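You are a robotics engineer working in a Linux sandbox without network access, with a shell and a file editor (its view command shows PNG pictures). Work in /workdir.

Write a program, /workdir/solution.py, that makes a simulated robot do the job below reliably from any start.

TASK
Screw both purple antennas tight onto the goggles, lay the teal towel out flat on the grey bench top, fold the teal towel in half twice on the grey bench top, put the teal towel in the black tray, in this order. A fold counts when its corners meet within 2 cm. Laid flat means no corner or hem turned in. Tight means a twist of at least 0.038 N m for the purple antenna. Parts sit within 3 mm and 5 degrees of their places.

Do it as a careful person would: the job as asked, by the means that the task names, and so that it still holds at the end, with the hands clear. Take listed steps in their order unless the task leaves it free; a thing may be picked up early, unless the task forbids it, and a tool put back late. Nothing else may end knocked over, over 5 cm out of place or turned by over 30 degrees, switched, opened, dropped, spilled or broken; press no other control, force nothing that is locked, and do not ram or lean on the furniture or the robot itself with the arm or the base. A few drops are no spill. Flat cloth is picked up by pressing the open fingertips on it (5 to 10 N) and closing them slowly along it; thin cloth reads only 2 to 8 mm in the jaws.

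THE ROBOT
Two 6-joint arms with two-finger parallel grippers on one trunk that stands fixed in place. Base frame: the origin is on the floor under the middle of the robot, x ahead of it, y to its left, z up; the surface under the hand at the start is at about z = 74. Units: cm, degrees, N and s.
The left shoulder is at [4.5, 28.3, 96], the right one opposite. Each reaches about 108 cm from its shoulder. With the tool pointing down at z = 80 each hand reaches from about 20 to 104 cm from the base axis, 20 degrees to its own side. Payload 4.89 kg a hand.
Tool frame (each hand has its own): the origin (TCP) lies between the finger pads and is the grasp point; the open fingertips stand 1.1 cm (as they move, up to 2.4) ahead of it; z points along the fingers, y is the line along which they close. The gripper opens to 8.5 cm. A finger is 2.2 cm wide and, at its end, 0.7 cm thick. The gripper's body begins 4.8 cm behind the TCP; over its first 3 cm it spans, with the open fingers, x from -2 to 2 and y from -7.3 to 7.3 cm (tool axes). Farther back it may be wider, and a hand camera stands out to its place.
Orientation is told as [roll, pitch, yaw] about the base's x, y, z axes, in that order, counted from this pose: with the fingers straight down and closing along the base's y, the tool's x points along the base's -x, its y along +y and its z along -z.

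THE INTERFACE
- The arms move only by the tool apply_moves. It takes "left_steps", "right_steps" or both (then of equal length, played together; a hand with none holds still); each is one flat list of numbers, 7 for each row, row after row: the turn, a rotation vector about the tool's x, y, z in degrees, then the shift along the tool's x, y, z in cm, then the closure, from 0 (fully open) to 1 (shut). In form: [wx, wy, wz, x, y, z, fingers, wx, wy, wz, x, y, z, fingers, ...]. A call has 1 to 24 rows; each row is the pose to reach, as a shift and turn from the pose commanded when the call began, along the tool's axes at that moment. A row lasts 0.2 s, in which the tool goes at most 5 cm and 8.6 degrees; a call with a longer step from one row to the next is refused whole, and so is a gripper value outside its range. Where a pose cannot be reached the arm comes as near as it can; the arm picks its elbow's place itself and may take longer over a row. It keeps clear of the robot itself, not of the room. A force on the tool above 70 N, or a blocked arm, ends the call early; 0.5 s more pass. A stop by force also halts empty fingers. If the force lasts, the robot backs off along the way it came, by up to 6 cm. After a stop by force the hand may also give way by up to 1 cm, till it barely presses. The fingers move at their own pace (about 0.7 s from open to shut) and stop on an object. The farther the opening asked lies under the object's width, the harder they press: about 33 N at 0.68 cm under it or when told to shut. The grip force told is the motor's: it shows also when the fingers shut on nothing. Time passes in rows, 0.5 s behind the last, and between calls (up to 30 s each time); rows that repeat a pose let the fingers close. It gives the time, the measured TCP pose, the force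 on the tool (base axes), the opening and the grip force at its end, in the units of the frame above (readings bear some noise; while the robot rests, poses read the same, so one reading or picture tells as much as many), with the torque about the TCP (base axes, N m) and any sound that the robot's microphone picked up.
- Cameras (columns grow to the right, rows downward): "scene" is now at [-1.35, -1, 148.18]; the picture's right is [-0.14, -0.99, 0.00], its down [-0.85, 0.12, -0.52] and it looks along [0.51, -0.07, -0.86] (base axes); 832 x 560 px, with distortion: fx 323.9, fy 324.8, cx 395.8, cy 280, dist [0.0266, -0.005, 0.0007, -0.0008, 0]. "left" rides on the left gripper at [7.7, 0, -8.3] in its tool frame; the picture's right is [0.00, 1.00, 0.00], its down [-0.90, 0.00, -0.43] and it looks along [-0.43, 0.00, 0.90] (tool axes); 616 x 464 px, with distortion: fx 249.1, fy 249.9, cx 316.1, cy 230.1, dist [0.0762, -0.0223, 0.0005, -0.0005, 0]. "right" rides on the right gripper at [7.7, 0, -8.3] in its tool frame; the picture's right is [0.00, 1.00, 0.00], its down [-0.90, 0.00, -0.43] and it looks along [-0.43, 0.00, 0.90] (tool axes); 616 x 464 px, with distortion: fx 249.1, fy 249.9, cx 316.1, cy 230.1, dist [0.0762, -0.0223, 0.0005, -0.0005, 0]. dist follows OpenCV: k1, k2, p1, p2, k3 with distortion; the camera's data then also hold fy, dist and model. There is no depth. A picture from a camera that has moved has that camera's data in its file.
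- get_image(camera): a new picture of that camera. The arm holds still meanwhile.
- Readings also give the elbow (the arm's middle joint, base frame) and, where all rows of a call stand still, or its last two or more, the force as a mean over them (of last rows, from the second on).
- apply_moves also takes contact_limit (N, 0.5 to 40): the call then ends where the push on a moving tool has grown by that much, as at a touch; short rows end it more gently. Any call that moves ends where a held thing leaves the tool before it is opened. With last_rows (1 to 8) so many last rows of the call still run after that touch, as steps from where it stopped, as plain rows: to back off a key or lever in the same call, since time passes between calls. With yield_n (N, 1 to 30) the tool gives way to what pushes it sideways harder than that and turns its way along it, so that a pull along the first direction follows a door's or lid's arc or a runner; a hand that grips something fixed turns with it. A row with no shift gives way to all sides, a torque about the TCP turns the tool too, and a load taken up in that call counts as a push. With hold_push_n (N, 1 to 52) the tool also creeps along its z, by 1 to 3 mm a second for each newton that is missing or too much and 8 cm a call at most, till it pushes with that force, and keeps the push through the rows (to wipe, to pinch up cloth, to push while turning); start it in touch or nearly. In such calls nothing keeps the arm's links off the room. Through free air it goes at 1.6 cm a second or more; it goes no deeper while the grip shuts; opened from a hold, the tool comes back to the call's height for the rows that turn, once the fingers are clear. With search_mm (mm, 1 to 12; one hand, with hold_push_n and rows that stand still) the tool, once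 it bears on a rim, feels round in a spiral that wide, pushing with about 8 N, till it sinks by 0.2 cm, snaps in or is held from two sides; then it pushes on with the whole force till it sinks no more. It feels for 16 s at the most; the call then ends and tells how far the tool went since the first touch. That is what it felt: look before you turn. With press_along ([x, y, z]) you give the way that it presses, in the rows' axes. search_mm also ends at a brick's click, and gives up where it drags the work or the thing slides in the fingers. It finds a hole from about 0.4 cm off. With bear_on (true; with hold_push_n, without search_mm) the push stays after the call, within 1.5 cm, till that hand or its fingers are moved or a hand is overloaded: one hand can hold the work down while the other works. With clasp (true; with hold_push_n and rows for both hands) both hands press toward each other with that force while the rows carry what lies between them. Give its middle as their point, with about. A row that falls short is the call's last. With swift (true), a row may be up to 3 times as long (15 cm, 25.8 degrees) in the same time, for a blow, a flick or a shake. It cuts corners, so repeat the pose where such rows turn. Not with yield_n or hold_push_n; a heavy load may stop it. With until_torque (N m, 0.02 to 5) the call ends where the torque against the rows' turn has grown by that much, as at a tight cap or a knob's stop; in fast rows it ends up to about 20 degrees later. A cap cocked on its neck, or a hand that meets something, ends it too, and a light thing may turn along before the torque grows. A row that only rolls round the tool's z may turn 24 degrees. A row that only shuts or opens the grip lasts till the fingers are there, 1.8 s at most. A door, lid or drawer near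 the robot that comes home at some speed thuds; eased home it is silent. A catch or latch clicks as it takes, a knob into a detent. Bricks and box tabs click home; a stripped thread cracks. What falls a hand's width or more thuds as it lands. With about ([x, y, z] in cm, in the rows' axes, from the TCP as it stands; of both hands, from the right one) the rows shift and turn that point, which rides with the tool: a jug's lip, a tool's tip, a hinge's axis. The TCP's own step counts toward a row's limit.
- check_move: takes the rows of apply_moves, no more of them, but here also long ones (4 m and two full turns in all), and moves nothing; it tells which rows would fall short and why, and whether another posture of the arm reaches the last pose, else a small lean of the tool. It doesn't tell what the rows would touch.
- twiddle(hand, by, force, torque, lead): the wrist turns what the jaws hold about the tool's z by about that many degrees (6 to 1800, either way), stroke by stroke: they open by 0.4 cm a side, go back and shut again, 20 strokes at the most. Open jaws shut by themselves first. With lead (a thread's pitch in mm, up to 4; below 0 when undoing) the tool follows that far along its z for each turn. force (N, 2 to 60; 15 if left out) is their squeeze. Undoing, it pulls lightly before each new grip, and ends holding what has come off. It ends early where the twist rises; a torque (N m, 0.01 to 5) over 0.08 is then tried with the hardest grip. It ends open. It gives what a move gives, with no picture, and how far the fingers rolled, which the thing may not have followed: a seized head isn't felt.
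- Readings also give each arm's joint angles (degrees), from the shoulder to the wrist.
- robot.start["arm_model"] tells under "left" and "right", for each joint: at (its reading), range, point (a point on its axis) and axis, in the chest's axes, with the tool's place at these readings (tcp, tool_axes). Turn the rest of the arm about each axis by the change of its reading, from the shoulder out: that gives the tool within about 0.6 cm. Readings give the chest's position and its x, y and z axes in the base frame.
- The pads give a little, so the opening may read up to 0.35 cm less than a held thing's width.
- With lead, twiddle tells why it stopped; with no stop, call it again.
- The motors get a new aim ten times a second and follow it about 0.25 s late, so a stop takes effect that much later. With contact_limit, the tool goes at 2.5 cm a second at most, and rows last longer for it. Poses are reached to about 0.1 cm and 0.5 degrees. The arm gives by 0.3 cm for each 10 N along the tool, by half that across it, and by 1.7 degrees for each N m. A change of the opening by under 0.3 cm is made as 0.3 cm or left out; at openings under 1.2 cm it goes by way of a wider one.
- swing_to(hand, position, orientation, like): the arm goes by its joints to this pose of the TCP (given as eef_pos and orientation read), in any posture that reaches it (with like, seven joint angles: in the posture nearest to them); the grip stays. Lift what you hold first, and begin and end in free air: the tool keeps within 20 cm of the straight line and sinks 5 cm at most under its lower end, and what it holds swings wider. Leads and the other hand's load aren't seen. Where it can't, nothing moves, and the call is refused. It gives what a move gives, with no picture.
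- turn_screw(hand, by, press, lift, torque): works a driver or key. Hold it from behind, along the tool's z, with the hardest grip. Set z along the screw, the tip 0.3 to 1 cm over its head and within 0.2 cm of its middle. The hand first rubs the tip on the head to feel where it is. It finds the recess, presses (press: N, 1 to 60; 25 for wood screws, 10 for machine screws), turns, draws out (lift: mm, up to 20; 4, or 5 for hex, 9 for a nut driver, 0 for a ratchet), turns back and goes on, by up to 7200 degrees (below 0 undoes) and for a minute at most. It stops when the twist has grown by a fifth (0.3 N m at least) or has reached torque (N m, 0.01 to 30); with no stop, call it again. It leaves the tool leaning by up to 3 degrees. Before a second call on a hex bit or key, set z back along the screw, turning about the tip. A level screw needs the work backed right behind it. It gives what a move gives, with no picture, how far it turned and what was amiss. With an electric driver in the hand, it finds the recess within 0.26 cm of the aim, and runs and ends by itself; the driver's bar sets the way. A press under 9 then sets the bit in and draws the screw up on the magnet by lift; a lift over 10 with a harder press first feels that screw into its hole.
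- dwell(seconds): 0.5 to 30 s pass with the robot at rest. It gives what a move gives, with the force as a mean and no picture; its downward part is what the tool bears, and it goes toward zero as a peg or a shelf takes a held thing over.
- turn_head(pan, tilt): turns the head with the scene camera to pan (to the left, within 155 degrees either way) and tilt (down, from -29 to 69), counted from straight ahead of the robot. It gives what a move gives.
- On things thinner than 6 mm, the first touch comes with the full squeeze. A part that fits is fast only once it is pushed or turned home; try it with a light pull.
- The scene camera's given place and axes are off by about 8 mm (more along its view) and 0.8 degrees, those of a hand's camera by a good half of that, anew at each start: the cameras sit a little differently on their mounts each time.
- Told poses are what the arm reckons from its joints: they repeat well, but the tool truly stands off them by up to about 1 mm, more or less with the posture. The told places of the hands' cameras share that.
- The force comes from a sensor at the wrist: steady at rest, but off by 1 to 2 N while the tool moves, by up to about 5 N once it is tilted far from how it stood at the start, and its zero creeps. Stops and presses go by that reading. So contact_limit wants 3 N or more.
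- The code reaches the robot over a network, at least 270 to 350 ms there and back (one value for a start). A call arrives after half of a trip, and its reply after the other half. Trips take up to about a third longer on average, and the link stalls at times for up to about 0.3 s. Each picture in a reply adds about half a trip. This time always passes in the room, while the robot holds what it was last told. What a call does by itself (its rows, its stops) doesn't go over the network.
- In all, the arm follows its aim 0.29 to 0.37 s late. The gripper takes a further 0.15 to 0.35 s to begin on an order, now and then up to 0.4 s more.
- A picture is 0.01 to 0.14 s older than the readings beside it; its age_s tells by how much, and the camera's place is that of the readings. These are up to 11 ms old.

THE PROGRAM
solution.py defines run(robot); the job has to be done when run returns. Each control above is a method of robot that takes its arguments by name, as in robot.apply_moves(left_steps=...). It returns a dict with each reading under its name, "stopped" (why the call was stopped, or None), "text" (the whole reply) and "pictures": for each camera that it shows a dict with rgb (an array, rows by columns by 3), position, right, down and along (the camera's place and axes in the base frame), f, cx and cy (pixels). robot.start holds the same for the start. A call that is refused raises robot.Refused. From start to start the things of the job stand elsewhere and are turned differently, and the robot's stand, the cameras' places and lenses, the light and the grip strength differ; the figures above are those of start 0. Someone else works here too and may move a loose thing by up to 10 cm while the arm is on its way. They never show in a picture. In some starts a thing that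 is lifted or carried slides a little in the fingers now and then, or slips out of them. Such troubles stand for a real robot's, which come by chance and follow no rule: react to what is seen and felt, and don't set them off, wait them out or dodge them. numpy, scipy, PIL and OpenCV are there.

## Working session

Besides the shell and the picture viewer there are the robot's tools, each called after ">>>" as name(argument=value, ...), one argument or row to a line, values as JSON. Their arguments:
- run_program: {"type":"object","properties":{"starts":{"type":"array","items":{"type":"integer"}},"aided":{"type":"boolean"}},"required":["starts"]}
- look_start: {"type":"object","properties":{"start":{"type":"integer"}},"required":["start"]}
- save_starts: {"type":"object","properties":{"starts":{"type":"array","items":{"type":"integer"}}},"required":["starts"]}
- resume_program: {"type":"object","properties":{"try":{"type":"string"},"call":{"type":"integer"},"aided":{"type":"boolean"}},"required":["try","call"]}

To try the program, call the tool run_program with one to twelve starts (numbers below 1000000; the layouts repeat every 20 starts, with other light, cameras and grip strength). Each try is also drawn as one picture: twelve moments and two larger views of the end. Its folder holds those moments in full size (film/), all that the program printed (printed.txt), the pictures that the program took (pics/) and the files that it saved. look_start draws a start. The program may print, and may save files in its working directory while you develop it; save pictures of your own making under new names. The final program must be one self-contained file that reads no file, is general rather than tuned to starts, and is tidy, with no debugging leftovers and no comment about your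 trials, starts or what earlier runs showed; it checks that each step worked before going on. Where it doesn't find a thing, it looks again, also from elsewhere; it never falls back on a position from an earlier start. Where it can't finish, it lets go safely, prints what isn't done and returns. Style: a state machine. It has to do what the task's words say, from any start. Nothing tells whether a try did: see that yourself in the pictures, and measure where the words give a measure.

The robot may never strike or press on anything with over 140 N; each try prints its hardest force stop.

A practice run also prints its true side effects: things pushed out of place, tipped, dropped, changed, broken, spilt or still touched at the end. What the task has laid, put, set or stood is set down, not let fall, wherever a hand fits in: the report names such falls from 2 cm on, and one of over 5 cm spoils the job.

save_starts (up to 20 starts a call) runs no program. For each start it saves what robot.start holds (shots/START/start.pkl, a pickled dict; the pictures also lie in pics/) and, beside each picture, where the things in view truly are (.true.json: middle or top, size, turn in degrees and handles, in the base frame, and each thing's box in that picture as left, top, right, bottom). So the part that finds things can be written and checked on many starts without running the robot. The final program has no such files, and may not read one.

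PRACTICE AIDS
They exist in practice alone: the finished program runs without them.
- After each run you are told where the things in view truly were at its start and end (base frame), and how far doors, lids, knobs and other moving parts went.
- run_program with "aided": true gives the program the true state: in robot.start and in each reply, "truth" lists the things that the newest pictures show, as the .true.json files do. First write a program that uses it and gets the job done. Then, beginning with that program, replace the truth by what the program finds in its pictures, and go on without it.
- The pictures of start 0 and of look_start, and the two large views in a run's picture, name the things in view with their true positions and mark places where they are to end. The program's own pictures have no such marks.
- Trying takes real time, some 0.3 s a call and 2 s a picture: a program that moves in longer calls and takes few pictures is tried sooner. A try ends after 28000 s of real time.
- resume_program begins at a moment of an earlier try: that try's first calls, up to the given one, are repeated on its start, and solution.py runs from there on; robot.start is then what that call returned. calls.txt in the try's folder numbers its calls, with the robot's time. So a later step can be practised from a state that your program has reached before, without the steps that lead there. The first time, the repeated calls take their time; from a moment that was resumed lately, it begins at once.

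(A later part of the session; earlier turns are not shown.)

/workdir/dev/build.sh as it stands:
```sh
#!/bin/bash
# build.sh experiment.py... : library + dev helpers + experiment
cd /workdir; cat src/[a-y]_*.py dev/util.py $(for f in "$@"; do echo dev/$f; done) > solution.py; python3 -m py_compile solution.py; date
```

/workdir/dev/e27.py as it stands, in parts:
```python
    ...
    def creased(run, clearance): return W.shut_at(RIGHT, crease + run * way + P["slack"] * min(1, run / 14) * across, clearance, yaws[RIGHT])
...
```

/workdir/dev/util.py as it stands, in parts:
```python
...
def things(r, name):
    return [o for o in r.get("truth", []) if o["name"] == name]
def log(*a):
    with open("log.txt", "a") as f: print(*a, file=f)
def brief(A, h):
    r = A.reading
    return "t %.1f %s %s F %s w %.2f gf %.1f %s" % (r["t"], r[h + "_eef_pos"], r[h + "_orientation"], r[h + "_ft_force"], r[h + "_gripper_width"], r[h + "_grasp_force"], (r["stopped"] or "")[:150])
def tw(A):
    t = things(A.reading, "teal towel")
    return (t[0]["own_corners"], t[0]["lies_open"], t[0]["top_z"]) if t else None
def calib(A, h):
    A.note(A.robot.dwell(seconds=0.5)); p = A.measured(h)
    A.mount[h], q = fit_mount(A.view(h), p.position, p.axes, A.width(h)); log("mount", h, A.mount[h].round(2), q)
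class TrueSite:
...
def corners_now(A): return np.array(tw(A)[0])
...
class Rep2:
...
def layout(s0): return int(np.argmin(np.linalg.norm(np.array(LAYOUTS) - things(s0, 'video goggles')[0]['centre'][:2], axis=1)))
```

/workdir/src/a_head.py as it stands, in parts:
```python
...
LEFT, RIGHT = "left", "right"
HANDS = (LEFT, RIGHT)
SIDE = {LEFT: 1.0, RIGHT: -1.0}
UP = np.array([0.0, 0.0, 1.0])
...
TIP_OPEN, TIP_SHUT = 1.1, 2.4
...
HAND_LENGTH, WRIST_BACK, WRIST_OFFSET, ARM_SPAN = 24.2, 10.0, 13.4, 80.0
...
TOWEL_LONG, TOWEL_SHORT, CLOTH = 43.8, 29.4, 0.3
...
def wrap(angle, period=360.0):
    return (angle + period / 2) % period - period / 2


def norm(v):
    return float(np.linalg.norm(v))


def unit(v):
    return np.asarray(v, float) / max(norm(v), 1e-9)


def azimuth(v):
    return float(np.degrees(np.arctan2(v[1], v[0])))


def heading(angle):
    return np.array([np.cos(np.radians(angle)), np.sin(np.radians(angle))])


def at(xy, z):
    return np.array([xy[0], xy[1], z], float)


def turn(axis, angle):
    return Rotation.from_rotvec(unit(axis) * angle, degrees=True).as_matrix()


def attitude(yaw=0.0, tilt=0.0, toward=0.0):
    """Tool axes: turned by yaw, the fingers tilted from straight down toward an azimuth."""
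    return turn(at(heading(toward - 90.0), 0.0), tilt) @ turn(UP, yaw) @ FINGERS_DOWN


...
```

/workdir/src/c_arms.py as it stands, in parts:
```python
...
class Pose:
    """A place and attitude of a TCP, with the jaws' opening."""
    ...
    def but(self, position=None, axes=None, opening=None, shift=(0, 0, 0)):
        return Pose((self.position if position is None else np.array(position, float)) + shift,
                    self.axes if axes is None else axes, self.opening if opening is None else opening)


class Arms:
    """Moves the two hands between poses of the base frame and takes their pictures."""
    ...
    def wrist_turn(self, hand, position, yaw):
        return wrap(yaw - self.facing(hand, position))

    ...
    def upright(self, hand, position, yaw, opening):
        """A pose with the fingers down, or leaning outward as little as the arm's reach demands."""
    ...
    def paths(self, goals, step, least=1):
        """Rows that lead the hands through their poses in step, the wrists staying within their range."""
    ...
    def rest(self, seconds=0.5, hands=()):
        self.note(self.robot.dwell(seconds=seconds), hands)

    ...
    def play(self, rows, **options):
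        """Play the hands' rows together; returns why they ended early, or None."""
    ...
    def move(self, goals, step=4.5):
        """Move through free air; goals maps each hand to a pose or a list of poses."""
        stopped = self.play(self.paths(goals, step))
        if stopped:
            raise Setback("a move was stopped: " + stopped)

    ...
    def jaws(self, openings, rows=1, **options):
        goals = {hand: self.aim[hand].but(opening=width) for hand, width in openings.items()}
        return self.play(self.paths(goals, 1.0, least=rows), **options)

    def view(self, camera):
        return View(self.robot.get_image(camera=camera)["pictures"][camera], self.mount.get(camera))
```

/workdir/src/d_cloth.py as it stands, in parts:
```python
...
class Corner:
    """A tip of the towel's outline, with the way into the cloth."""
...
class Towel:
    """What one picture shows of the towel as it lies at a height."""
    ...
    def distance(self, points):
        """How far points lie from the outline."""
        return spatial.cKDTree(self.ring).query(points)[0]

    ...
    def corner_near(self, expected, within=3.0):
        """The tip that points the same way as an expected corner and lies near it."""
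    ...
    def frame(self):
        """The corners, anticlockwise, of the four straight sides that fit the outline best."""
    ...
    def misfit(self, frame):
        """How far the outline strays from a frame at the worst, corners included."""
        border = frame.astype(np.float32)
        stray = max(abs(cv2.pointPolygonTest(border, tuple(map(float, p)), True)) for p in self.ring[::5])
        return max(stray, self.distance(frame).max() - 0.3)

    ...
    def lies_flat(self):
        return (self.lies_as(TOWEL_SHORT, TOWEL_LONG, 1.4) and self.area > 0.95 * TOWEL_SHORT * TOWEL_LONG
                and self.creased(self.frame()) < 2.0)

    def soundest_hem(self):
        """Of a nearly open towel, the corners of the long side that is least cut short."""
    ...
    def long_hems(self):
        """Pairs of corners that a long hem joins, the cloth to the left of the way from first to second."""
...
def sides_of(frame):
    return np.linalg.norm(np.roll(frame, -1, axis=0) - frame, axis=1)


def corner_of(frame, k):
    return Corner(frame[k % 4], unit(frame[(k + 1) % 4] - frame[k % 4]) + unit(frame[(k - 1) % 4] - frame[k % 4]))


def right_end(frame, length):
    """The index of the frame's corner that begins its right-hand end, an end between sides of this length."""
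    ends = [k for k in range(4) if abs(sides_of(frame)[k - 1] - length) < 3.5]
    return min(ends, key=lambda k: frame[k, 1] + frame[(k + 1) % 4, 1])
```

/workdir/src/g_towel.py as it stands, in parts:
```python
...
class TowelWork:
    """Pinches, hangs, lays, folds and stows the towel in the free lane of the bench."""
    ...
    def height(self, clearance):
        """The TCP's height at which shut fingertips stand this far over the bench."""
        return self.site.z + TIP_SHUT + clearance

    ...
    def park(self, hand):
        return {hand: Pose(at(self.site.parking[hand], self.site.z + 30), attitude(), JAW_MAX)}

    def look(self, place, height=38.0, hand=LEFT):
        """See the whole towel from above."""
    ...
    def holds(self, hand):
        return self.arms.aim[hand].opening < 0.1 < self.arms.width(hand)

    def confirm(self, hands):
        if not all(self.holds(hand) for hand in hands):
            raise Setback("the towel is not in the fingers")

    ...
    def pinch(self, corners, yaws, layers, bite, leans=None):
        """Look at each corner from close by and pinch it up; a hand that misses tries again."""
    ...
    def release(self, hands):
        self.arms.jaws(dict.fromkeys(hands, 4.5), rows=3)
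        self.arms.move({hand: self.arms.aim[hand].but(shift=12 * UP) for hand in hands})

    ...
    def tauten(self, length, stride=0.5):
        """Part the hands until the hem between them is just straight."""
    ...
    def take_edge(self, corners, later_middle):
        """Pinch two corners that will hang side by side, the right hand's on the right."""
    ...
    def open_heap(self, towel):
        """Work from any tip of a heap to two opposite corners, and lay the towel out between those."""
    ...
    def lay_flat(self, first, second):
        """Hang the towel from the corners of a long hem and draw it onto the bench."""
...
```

```bash
cd /workdir; sed -n 60,140p dev/e23.py | grep -n "first\|P = " | cut -c1-260; for d in runs/033_start* runs/034_start*; do echo "== $d"; grep -hE "^(variant|FOLD1|FOLD2|SGRIP|FREE|SETBACK)" $d/log.txt | cut -c1-150; done | head -120
```

```text
16:    P = dict(first=(TOWEL_LONG, TOWEL_SHORT)[VAR % 2], pre=(0, 1)[VAR // 2 % 2], hi=(80, 50, 80)[VAR // 4], bite=(1.8, 1.8, 3.2)[VAR // 4])
26:                pre = P["pre"] * (45 if P["first"] == TOWEL_LONG else 30)
35:            if t.lies_flat() or (lays >= 3 and t.area > 1200): place = halve(W, t, P["first"], P["hi"]); stage = 1; continue
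== runs/033_start10
variant 2 {'bites': (1.6, 2.6), 'shift': (0.8, 0.35), 't1': (0.3, 1.0), 'over': 0.5, 'sd': 1.5} 39.2 0.1011368750383621
FOLD1 Ln(-0.8 15.1 0.9) Lf(0.5 -14.6 1.2) Rn(0.5 14.4 0.5) Rf(-0.1 -15.0 0.8) m30.0 (0.51, 75.5)
FOLD2 C(-1.0 0.1 2.1) D(0.1 -1.0 1.4) A(-1.8 -0.6 0.4) B(2.8 1.4 0.3) m4.9 (0.29, 77.9)
SGRIP C(-1.0 0.9 6.3) D(0.1 -0.1 4.9) A(-0.5 0.5 2.7) B(1.4 -1.2 3.7) m3.2 (0.23, 81.5)
FREE C(0.1 -1.9 2.1) D(0.6 -0.2 1.4) A(-0.6 -0.9 0.7) B(-0.2 3.0 0.7) m4.9 (0.27, 78.0)
== runs/033_start11
variant 3 {'bites': (1.6, 3.4), 'shift': (0.8, 0.35), 't1': (0.3, 1.0), 'over': 1.2, 'sd': 1.5} 39.2 -11.382814025575044
FOLD1 Ln(0.0 15.2 0.8) Lf(0.3 -14.3 0.7) Rn(-0.2 14.3 0.3) Rf(-0.2 -15.3 0.5) m30.5 (0.51, 75.5)
FOLD2 C(-0.6 -0.7 1.8) D(-0.2 -0.2 1.3) A(2.8 1.8 0.3) B(-2.1 -1.0 0.3) m5.6 (0.29, 77.4)
SGRIP C(-0.1 -0.1 5.5) D(0.1 0.2 4.6) A(1.0 -0.8 2.3) B(-0.9 0.7 2.5) m2.4 (0.24, 80.8)
FREE C(1.0 -0.5 2.6) D(0.4 0.1 1.7) A(-0.6 2.0 0.9) B(-0.7 -1.6 1.0) m3.6 (0.23, 79.0)
== runs/033_start13
variant 4 {'bites': (1.6, 2.6), 'shift': (0.45, 0.35), 't1': (1.0, 1.0), 'over': 1.2, 'sd': 1.5} 37.0 -0.8786897303598309
FOLD1 Ln(0.4 15.0 0.8) Lf(0.4 -14.8 1.2) Rn(-0.2 14.8 0.3) Rf(-0.5 -14.9 0.3) m29.9 (0.52, 75.9)
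FOLD2 C(0.6 0.6 1.3) D(0.0 -0.5 1.9) A(0.3 0.2 0.9) B(-1.1 -0.3 0.3) m1.9 (0.27, 77.5)
SGRIP C(0.1 0.2 3.6) D(0.6 -0.8 5.5) A(-0.0 0.0 2.7) B(-0.7 0.5 2.5) m1.8 (0.23, 80.7)
FREE C(0.1 0.1 1.4) D(0.9 0.6 1.5) A(0.3 -0.3 0.9) B(-1.3 -0.5 0.7) m2.5 (0.24, 79.4)
== runs/033_start15
variant 5 {'bites': (1.6, 3.4), 'shift': (0.45, 0.35), 't1': (1.0, 1.0), 'over': 1.2, 'sd': 1.5} 37.0 3.862596057043996
FOLD1 Ln(0.2 14.9 1.0) Lf(0.4 -15.0 1.0) Rn(-0.1 15.0 0.4) Rf(-0.5 -14.8 0.3) m30.0 (0.52, 75.2)
FOLD2 C(2.4 2.6 0.3) D(-0.4 -1.4 3.3) A(-1.4 -0.4 2.2) B(-0.6 -0.9 0.3) m4.9 (0.3, 78.3)
SGRIP C(0.9 -1.7 3.5) D(-0.1 0.3 3.9) A(-0.2 0.7 4.1) B(-0.7 0.8 2.3) m3.0 (0.26, 80.5)
FREE C(-0.5 3.4 0.7) D(1.4 -0.5 0.7) A(-0.4 -0.9 0.8) B(-0.5 -2.1 0.7) m5.5 (0.23, 79.8)
== runs/033_start16
variant 6 {'bites': (1.6, 2.6), 'shift': (0.8, 0.35), 't1': (1.0, 1.0), 'over': 0.5, 'sd': 2.3} 37.0 -7.253040526997236
FOLD1 Ln(-1.2 14.9 1.8) Lf(0.2 -14.6 0.9) Rn(0.5 14.7 0.6) Rf(0.5 -15.1 0.3) m30.0 (0.52, 76.4)
FOLD2 C(0.6 -0.4 1.2) D(1.1 0.6 2.2) A(1.2 -0.2 0.3) B(-2.8 0.0 0.3) m4.0 (0.25, 78.6)
SGRIP C(0.3 -0.2 5.3) D(0.3 0.1 7.0) A(0.6 -1.0 3.8) B(-1.1 1.2 3.4) m2.8 (0.22, 81.9)
FREE C(1.4 -0.5 1.1) D(1.1 0.0 2.3) A(-0.3 1.2 0.7) B(-2.1 -0.7 0.7) m3.5 (0.25, 78.4)
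== runs/033_start17
variant 10 {'bites': (1.6, 2.6), 'shift': (0.8, 0.35), 't1': (0.6, 0.4), 'over': 1.2, 'sd': 2.3} 37.0 -8.517119191866037
FOLD1 Ln(0.7 14.2 0.7) Lf(-1.8 -15.5 1.0) Rn(0.2 15.4 0.8) Rf(1.0 -14.2 0.9) m31.0 (0.52, 76.9)
FOLD2 C(1.6 0.4 1.9) D(-1.5 -1.1 1.6) A(0.4 -0.2 0.7) B(-0.6 0.9 0.3) m3.4 (0.28, 77.7)
SGRIP C(0.9 0.2 5.8) D(-0.6 -0.7 4.6) A(0.4 -0.1 4.7) B(-0.8 0.5 3.0) m1.7 (0.23, 80.7)
FREE C(0.5 1.3 1.2) D(1.0 -0.6 2.0) A(0.2 0.2 0.8) B(-1.7 -0.8 0.7) m3.0 (0.25, 78.9)
== runs/033_start18
variant 7 {'bites': (1.6, 3.4), 'shift': (0.8, 0.35), 't1': (1.0, 1.0), 'over': 0.5, 'sd': 2.3} 39.2 -10.71581025707199
SETBACK a move was stopped: stopped in row 10 (left hand): the held thing left the tool; the commanded pose is now the measured one t 46.1 [60.63, -4.
FOLD1 Ln(-1.9 16.4 0.3) Lf(0.5 -13.3 1.1) Rn(1.4 13.2 0.3) Rf(0.1 -16.3 0.3) m32.8 (0.53, 76.1)
FOLD2 C(1.5 1.7 0.9) D(-0.4 -1.2 1.2) A(-3.1 -0.7 0.3) B(2.1 0.3 0.7) m5.3 (0.27, 78.4)
SGRIP C(0.3 0.5 4.9) D(-0.1 -1.4 5.3) A(-1.2 1.3 3.3) B(0.9 -0.4 3.8) m3.0 (0.22, 81.0)
FREE C(-0.3 1.0 2.1) D(1.7 0.3 1.8) A(-0.5 -2.7 1.5) B(-0.8 1.5 0.7) m4.2 (0.22, 80.0)
== runs/033_start2
variant 8 {'bites': (1.6, 2.6), 'shift': (0.45, 0.35), 't1': (0.6, 0.4), 'over': 0.5, 'sd': 2.3} 39.2 6.253764637518636
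== runs/033_start3
variant 0 {'bites': (1.6, 2.6), 'shift': (0.45, 0.35), 't1': (0.3, 1.0), 'over': 0.5, 'sd': 1.5} 37.0 -6.0422020512197
FOLD1 Ln(-1.5 15.9 0.3) Lf(0.6 -13.8 1.0) Rn(1.3 13.7 0.3) Rf(-0.4 -15.9 0.3) m31.8 (0.52, 76.1)
FOLD2 C(-1.1 -0.7 1.3) D(0.1 1.0 1.8) A(2.6 0.2 0.3) B(-1.6 -0.7 0.3) m4.3 (0.28, 77.2)
SGRIP C(-0.5 0.2 5.0) D(-0.6 0.9 6.7) A(1.6 -1.2 4.0) B(-0.4 0.1 2.5) m3.1 (0.23, 81.7)
FREE C(0.8 -2.1 2.4) D(0.4 -0.6 2.4) A(0.2 2.5 0.8) B(-1.4 0.3 0.7) m4.6 (0.25, 79.2)
== runs/033_start5
variant 1 {'bites': (1.6, 3.4), 'shift': (0.45, 0.35), 't1': (0.3, 1.0), 'over': 0.5, 'sd': 1.5} 37.0 4.980329372720814
FOLD1 Ln(0.2 -14.8 0.4) Lf(-1.5 12.9 0.2) Rn(0.7 -13.8 0.6) Rf(0.5 15.7 0.3) m30.5 (0.52, 76.2)
FOLD2 C(-0.3 -0.8 1.6) D(0.1 0.0 1.2) A(-1.4 0.1 0.3) B(1.5 0.6 0.3) m2.9 (0.28, 77.9)
SGRIP C(-0.0 -0.1 4.8) D(0.1 0.2 4.3) A(-0.7 0.7 2.5) B(0.7 -0.8 3.2) m2.0 (0.23, 80.5)
FREE C(0.7 0.2 2.7) D(0.1 0.5 2.2) A(-1.3 -1.8 1.4) B(0.6 1.2 1.1) m3.6 (0.25, 78.8)
== runs/033_start8
variant 9 {'bites': (1.6, 3.4), 'shift': (0.45, 0.35), 't1': (0.6, 0.4), 'over': 1.2, 'sd': 2.3} 37.0 4.198977323974869
FOLD1 Ln(-0.7 -14.8 0.3) Lf(-0.5 15.1 0.3) Rn(0.5 -15.0 0.6) Rf(0.8 14.6 0.8) m30.1 (0.5, 76.9)
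FOLD2 C(1.3 1.5 0.7) D(-1.2 -1.9 0.9) A(0.9 1.2 0.3) B(-1.1 -1.0 0.7) m4.2 (0.27, 77.9)
SGRIP C(0.6 0.4 5.3) D(-0.1 -1.2 4.0) A(-0.1 0.3 4.8) B(-0.2 0.4 3.5) m1.7 (0.22, 81.2)
FREE C(-0.7 0.8 1.7) D(1.5 -0.1 1.0) A(-0.9 0.4 1.2) B(0.2 -1.2 0.9) m2.5 (0.25, 78.8)
== runs/033_start9
variant 11 {'bites': (1.6, 3.4), 'shift': (0.8, 0.35), 't1': (0.6, 0.4), 'over': 1.2, 'sd': 2.3} 37.0 5.0230019402929065
FOLD1 Ln(0.2 -14.7 0.3) Lf(-0.3 14.8 0.3) Rn(0.3 -14.9 1.5) Rf(-0.2 14.9 1.5) m29.8 (0.49, 77.1)
FOLD2 C(0.5 -2.2 0.4) D(0.3 1.5 1.9) A(0.8 -1.1 0.3) B(-1.7 1.9 0.3) m4.7 (0.28, 78.4)
SGRIP C(1.4 -2.1 3.9) D(0.2 0.8 7.6) A(0.1 -0.2 1.8) B(-1.5 1.4 4.2) m4.5 (0.21, 82.0)
FREE C(1.8 1.6 1.4) D(0.9 -0.3 5.5) A(-0.8 0.3 0.7) B(-1.9 -1.5 2.4) m4.8 (0.2, 79.7)
== runs/034_start0
variant 9 {'first': 29.4, 'pre': 0, 'hi': 80, 'bite': 3.2} 37.0 7.590941156007315
SETBACK a move was stopped: the arm fell short t 152.9 [48.31, 48.46, 79.67] [-45.1, 1.6, 91.6] F [0.7, -0.2, 1.5] w 3.00 gf 0.1  t 152.9 [47.48, 9.38
SETBACK a corner of the towel is not where it was t 274.9 [64.61, 67.62, 78.37] [0.2, 0.1, 67.7] F [-0.3, -0.5, -0.1] w 0.20 gf 32.8  t 274.9 [43.93, 
== runs/034_start10
variant 1 {'first': 29.4, 'pre': 0, 'hi': 80, 'bite': 1.8} 39.2 0.1011368750383621
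SETBACK a move was stopped: stopped in row 5 (right hand): the arm was blocked (forearm on something outside); the commanded pose is now the measured 
== runs/034_start11
variant 2 {'first': 43.8, 'pre': 1, 'hi': 80, 'bite': 1.8} 39.2 -11.382814025575044
FOLD1 Ln(0.2 14.2 0.9) Lf(-0.0 -15.1 1.0) Rn(-0.4 15.2 0.6) Rf(0.2 -14.4 0.6) m30.3 (0.5, 77.1)
SETBACK a move was stopped: stopped in row 9 (right hand): the arm was blocked (forearm on something outside); the commanded pose is now the measured 
== runs/034_start12
variant 11 {'first': 29.4, 'pre': 1, 'hi': 80, 'bite': 3.2} 37.0 9.014808320835758
SETBACK a move was stopped: the arm fell short t 257.4 [47.98, 49.84, 79.96] [-45.2, -0.4, 89.4] F [0.6, -0.1, -0.8] w 3.04 gf 0.1  t 257.4 [47.43, 10
== runs/034_start13
variant 3 {'first': 29.4, 'pre': 1, 'hi': 80, 'bite': 1.8} 37.0 -0.8786897303598309
SETBACK a move was stopped: the arm fell short t 198.9 [49.08, 40.18, 78.94] [-45.1, -1.2, 88.8] F [1.4, -1.6, -2.0] w 3.00 gf 0.0  t 198.9 [47.48, 0.
SETBACK a corner of the towel is not where it was t 248.7 [52.36, 23.04, 87.08] [0.0, 0.0, -79.5] F [0.4, 0.3, -0.5] w 5.40 gf 0.1  t 248.7 [45.03, -3
== runs/034_start15
variant 4 {'first': 43.8, 'pre': 0, 'hi': 50, 'bite': 1.8} 37.0 3.862596057043996
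FOLD1 Ln(0.5 14.8 0.6) Lf(0.5 -14.8 0.9) Rn(-0.7 15.0 0.3) Rf(-0.4 -15.0 0.4) m30.0 (0.51, 76.5)
FOLD2 C(-3.1 -0.1 3.2) D(-3.0 2.7 1.7) A(3.3 1.3 0.3) B(2.8 -3.9 0.3) m8.8 (0.26, 79.4)
SGRIP C(-3.1 0.0 3.2) D(-3.0 2.8 1.6) A(3.3 1.2 0.3) B(2.6 -4.1 0.3) m8.9 (0.23, 81.4)
FREE C(-2.5 -4.1 1.4) D(1.9 -4.7 0.7) A(-0.7 1.1 0.7) B(1.2 7.7 0.7) m12.4 (0.25, 80.5)
== runs/034_start16
variant 5 {'first': 29.4, 'pre': 0, 'hi': 50, 'bite': 1.8} 37.0 -7.253040526997236
FOLD1 Ln(-0.6 21.9 0.4) Lf(0.6 21.8 1.3) Rn(-0.4 -21.9 0.3) Rf(0.3 -21.8 0.7) m43.7 (0.5, 77.1)
FOLD2 C(-0.5 2.6 0.7) D(0.9 -0.7 2.3) A(-0.3 -2.4 0.4) B(-0.2 0.6 0.3) m5.0 (0.27, 78.0)
SGRIP C(-0.9 2.6 0.6) D(1.0 -0.8 2.3) A(0.1 -2.3 0.3) B(-0.3 0.7 0.3) m5.0 (0.23, 81.5)
SETBACK a move was stopped: the arm fell short t 225.1 [41.93, 49.94, 103.99] [0.0, -0.1, 0.2] F [0.2, -0.2, 0.0] w 8.47 gf 0.1  t 225.1 [35.37, -51.0
== runs/034_start17
variant 6 {'first': 43.8, 'pre': 1, 'hi': 50, 'bite': 1.8} 37.0 -8.517119191866037
FOLD1 Ln(1.8 14.8 0.3) Lf(2.2 -15.1 0.4) Rn(-2.2 14.9 0.3) Rf(-1.8 -14.7 0.3) m30.3 (0.51, 75.6)
FOLD2 C(-1.7 2.5 0.3) D(-0.3 0.2 1.2) A(0.9 0.4 0.3) B(1.0 -3.0 0.3) m6.1 (0.29, 77.5)
SGRIP C(-1.8 2.5 0.3) D(-0.4 0.1 1.2) A(1.1 0.4 0.3) B(1.0 -3.1 0.3) m6.3 (0.26, 79.8)
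FREE C(1.2 -1.3 0.7) D(-1.2 -3.7 1.9) A(-0.1 0.4 0.7) B(0.0 4.6 0.7) m8.4 (0.26, 79.6)
== runs/034_start3
variant 0 {'first': 43.8, 'pre': 0, 'hi': 80, 'bite': 1.8} 37.0 -6.0422020512197
FOLD1 Ln(0.5 14.6 0.7) Lf(-0.2 -15.0 1.3) Rn(0.0 15.0 0.3) Rf(-0.3 -14.7 0.3) m30.0 (0.48, 77.3)
SETBACK a move was stopped: stopped in row 9 (right hand): the arm was blocked; the commanded pose is now the measured one t 243.3 [42.14, 49.94, 103.
== runs/034_start4
variant 8 {'first': 43.8, 'pre': 0, 'hi': 80, 'bite': 3.2} 39.2 -4.718827479165407
FOLD1 Ln(0.4 14.9 0.9) Lf(0.4 -14.9 1.1) Rn(-0.6 14.8 0.3) Rf(-0.3 -14.8 0.3) m29.9 (0.48, 76.9)
FOLD2 C(1.2 -1.7 0.5) D(1.8 -2.7 1.0) A(-1.5 2.6 0.3) B(-1.7 1.7 0.6) m6.2 (0.23, 79.5)
SGRIP C(1.2 -3.0 0.3) D(1.6 -4.0 1.2) A(-1.1 3.8 0.3) B(-1.6 3.2 0.3) m8.2 (0.21, 82.5)
FREE C(0.2 0.9 1.9) D(-0.6 3.6 2.8) A(-0.5 -2.7 0.7) B(0.9 -1.9 0.7) m6.3 (0.23, 81.1)
== runs/034_start7
variant 10 {'first': 43.8, 'pre': 1, 'hi': 80, 'bite': 3.2} 37.0 1.8080408421142327
FOLD1 Ln(-0.1 15.2 0.8) Lf(0.8 -14.6 0.5) Rn(-0.1 14.4 0.3) Rf(-0.5 -15.0 0.4) m30.2 (0.5, 77.0)
FOLD2 C(-0.9 0.1 1.4) D(-2.3 1.6 0.3) A(2.5 -2.0 1.1) B(0.7 0.3 0.3) m6.0 (0.27, 77.7)
SGRIP C(-0.9 0.1 1.5) D(-2.4 1.6 0.3) A(2.6 -2.1 1.1) B(0.6 0.4 0.4) m6.2 (0.24, 81.2)
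```

```bash
cd /workdir; cat > dev/e28.py <<'EOF'
def recover(A, W):
    hs = [h for h in HANDS if W.holds(h)]
    if hs: A.play(A.paths({h: A.upright(h, at(A.aim[h].position, 79), A.yaw(h), 0) for h in hs}, 3))
    A.jaws(dict.fromkeys(HANDS, 5)); A.play(A.paths({h: A.aim[h].but(at(A.aim[h].position, max(95, A.aim[h].position[2]))) for h in HANDS}, 4))
class Rep4:
    def __init__(s, A):
        c = corners_now(A); s.A = A; i = np.argsort(c[:, 1]); s.order = sorted(i[:2], key=lambda k: -c[k, 2]) + sorted(i[2:], key=lambda k: c[k, 2])
    def __call__(s, name, origin=None):
        c = corners_now(s.A); o = c[:, :2].mean(axis=0) if origin is None else origin
        log(name, " ".join("%s(%.1f %.1f %.1f)" % (n, *(c[i, :2] - o), c[i, 2] - 74) for n, i in zip(("4o", "3i", "2i", "1o"), s.order)), "m%.1f" % spatial.distance.pdist(c[:, :2]).max(), tw(s.A)[1:])
def drape_long(W, t):
    A, site = W.arms, W.site; frame = t.frame(); ahead = np.array([1.0, 0.0])
    k = min((k for k in range(4) if sides_of(frame)[k] > 36), key=lambda k: frame[k, 0] + frame[(k + 1) % 4, 0])
    start = np.array([max(site.front - 2.0, 41.0), max(site.right + 2.0, 3.0) + TOWEL_LONG / 2])
    W.rep = rep = Rep2(A, 1)
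    W.take_edge({LEFT: corner_of(frame, k), RIGHT: corner_of(frame, k + 1)}, start)
    middle, line, _ = W.line()
    W.carry([(middle[:2] + 4 * ahead, 12.0, line), (start + 6 * ahead, TOWEL_SHORT + 4, 90), (start, TOWEL_SHORT + 2, 90)], step=4.5)
    W.tauten(TOWEL_LONG)
    W.carry([(start + run * ahead, clearance, 90) for run, clearance in ((4, TOWEL_SHORT - 4), (19, 15.6), (P["far"], 11.5), (18, 9), (14.5, 7.5))])
    tips = {h: Towel(A.view(h), site.z + CLOTH).corner_near(Corner(start + (6.5, SIDE[h] * TOWEL_LONG / 2), (1.0, -SIDE[h])), 8.0).tip for h in HANDS}
    log("  under", (tips[LEFT] - start).round(1), (tips[RIGHT] - start).round(1), "span %.1f" % W.span)
    line = azimuth(tips[LEFT] - tips[RIGHT]); back = heading(line - 90)
    end = (tips[LEFT] + tips[RIGHT]) / 2 - 0.1 * back
    W.carry([(end + 4 * back, 5.0, line), (end + 1.2 * back, 2.1, line), (end, 0.6, line)], step=1.5)
    W.release(HANDS); rep("FOLD1", tips[LEFT])
    return end + 7 * back
def drape_strip(W, t):
    A, site = W.arms, W.site; frame = t.frame(); k = right_end(frame, TOWEL_LONG); ahead = np.array([1.0, 0.0])
    corners = {LEFT: corner_of(frame, k), RIGHT: corner_of(frame, k + 1)}; yaws = {h: azimuth(c.inward) for h, c in corners.items()}
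    W.rep = rep = Rep4(A); rep("START"); lean = P["lean"]
    corners = W.pinch(corners, yaws, 2, {LEFT: P["bite"], RIGHT: 1.0}, leans=dict.fromkeys(HANDS, lean)); rep("GRIP", corners[LEFT].tip)
    tip = {h: A.aim[h].position + TIP_SHUT * A.aim[h].axes[:, 2] for h in HANDS}
    line0 = azimuth(corners[LEFT].tip - corners[RIGHT].tip); mid0 = (corners[LEFT].tip + corners[RIGHT].tip) / 2; held = dict(A.aim); width = norm(corners[LEFT].tip - corners[RIGHT].tip)
    def poses(place, clearance, line):
        R = turn(UP, line - line0)
        return {h: Pose(at(place + (R @ at(tip[h][:2] - mid0, 0))[:2], site.z + clearance) - TIP_SHUT * (R @ held[h].axes)[:, 2], R @ held[h].axes, 0.0) for h in HANDS}
    def carry(stations, step=3.5):
        ps = [poses(*s) for s in stations]; A.move({h: [p[h] for p in ps] for h in HANDS}, step); W.confirm(HANDS)
    start = np.array([max(site.front - 1.0, 42.0), max(site.right + 8.0, 14.0)]); turning = wrap(90 - line0); body = heading(line0 - 90)
    carry([(mid0 + 3 * body, 12, line0), (mid0 + 7 * body, 26, line0 + 0.2 * turning), (mid0 + 10 * body, 38, line0 + 0.4 * turning), (start + 9 * ahead, TOWEL_LONG + 3, line0 + 0.6 * turning), (start + 4 * ahead, TOWEL_LONG + 3, line0 + 0.8 * turning), (start, TOWEL_LONG + 2, 90)], 4.0)
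    A.rest(1.0); rep("HANG")
    carry([(start + run * ahead, clearance, 90) for run, clearance in ((6, TOWEL_LONG - 6), (28, 23), (P["far2"], 17))]); rep("FAR")
    carry([(start + run * ahead, clearance, 90) for run, clearance in ((24, 13), (19, 10))]); rep("BACK")
    tips = {h: Towel(A.view(h), site.z + 2 * CLOTH).corner_near(Corner(start + (9.0, SIDE[h] * width / 2), (1.0, -SIDE[h])), 9.0).tip for h in HANDS}
    log("  under", (tips[LEFT] - start).round(1), (tips[RIGHT] - start).round(1), "width %.1f" % width)
    line = azimuth(tips[LEFT] - tips[RIGHT]); back = heading(line - 90); end = tips[LEFT] - width / 2 * heading(line)
    carry([(end + 4 * back, 5.5, line), (end + 1.2 * back, 2.8, line), (end, 1.3, line)], 1.5); rep("SET", tips[LEFT])
    A.jaws(dict.fromkeys(HANDS, 5.0), rows=3); A.move({h: A.aim[h].but(shift=12 * UP) for h in HANDS}); A.rest(1.0); rep("FOLD2", tips[LEFT])
    return end + 11 * back, tips[LEFT]
def lean_in(A, h, position, yaw, opening):
    r = norm(position[:2] - A.root[h][:2]); least = np.interp(position[2], (80, 100), (33, 24))
    if r >= least: return A.upright(h, position, yaw, opening)
    return Pose(position, attitude(yaw, np.degrees(np.arcsin((least - r) / HAND_LENGTH)), azimuth(A.root[h] - position)), opening)
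def stow_four(W, t, near, depth):
    A, site = W.arms, W.site; frame = t.frame(); k = int(np.argmin(np.linalg.norm(frame - near, axis=1)))
    s, l = sorted((frame[(k + 1) % 4] - frame[k], frame[k - 1] - frame[k]), key=norm); inward = unit(unit(s) + unit(l))
    tip = t.corner_near(Corner(frame[k], inward), 6.0).tip
    A.move(W.park(LEFT)); turning = wrap(site.tray_heading + 180.0 - azimuth(l)); diagonal = 2 * (frame.mean(axis=0) - tip) - depth * inward
    end = site.tray + turn(UP, turning)[:2, :2] @ (tip + depth * inward - frame.mean(axis=0))
    length = norm(diagonal); trail = heading(azimuth(diagonal) + turning); start = end + length * trail
    yaw = min((azimuth(inward), azimuth(inward) + 180), key=lambda y: max(abs(A.wrist_turn(RIGHT, p, y + d)) for p, d in ((tip, 0), (start, turning), (end, turning))))
    c = W.pinch({RIGHT: Corner(tip, inward)}, {RIGHT: yaw}, 4, {RIGHT: depth})[RIGHT]; grip = c.tip + depth * inward; W.rep("SGRIP", grip)
    at_ = lambda place, clearance, y: lean_in(A, RIGHT, at(place, W.height(clearance)), y, 0.0)
    A.move({RIGHT: [at_(grip + 0.3 * diagonal, 0.6 * length, yaw), at_(grip + 0.5 * diagonal, length + 13, yaw), at_(start - 4 * trail, length + 13, yaw + turning), at_(start, length + 3, yaw + turning)]}, step=3.5)
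    W.confirm([RIGHT])
    A.move({RIGHT: [at_(place, clearance, yaw + turning) for place, clearance in ((start - 6 * trail, length - 5), (end + 4 * trail, 7), (end, 0.7))]}, step=2.5)
    W.rep("STOWED", end); A.jaws({RIGHT: min(8.5, 2 * depth + 2.0)}, rows=4); A.move({RIGHT: A.aim[RIGHT].but(shift=14 * UP)}); A.rest(1.0); W.rep("FREE", end)
def run(robot):
    global P
    A = Arms(robot); s0 = robot.start
    VAR = [3, 10, 11, 13, 15, 16, 17, 9, 1, 0, 7, 6].index(layout(s0))
    P = dict(far=(28.5, 30.5)[VAR % 2], lean=(22, 30)[VAR // 2 % 2], bite=1.5, far2=(40, 36, 40)[VAR // 4], depth=3.2)
    site = TrueSite(s0); site.near = 40.0; W = TowelWork(A, site); log("variant", VAR, P, site.near, site.right)
    calib(A, LEFT); calib(A, RIGHT)
    place = np.array(things(s0, "teal towel")[0]["centre"][:2]); stage = 0; lays = 0; fails = 0; by_hem = False; smoothed = False
    for it in range(16):
        try:
            if A.reading["t"] > 330 and stage == 0: print("slow"); return
            t = W.look(place); f = t.frame(); place = np.array([site.near + 15, site.right + 22])
            log("STATE", stage, "t %.0f" % A.reading["t"], "sides", sides_of(f).round(1), "misfit %.1f creased %.1f area %.0f" % (t.misfit(f), t.creased(f) if min(sides_of(f)) > 6 else -1, t.area), [round(h[0], 2) for h in t.long_hems()])
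            if stage == 1:
                place, near = drape_strip(W, t); stage = 2; continue
            if stage == 2:
                stow_four(W, t, near, P["depth"]); t = W.look(site.tray + (6, 0), 28, RIGHT); f = t.frame(); log("END", sides_of(f).round(1), (f - site.tray).round(1).tolist(), A.reading["t"]); print("done", VAR); return
            if t.lies_flat() or (lays >= 2 and t.area > 1220):
                place = drape_long(W, t); stage = 1; continue
            if t.area > 1100 and lays < 3: W.lay_flat(*t.soundest_hem()); lays += 1; by_hem = False; continue
            hems = [h for h in t.long_hems() if h[0] > 0.6]
            if hems and not by_hem and lays < 3:
                best = max(hems, key=lambda h: h[0] - 0.01 * (abs(h[1].angle - 90) + abs(h[2].angle - 90)))
                W.lay_flat(best[1], best[2]); lays += 1; by_hem = True; continue
            by_hem = False; lays = 0; W.open_heap(t)
        except Setback as e:
            log("SETBACK", e, brief(A, LEFT), brief(A, RIGHT)); A.view("scene"); fails += 1
            if fails > 1 or stage: print("setback", stage, str(e)[:40]); return
            recover(A, W)
EOF
dev/build.sh e28.py
```

```text
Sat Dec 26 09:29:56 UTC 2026
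```

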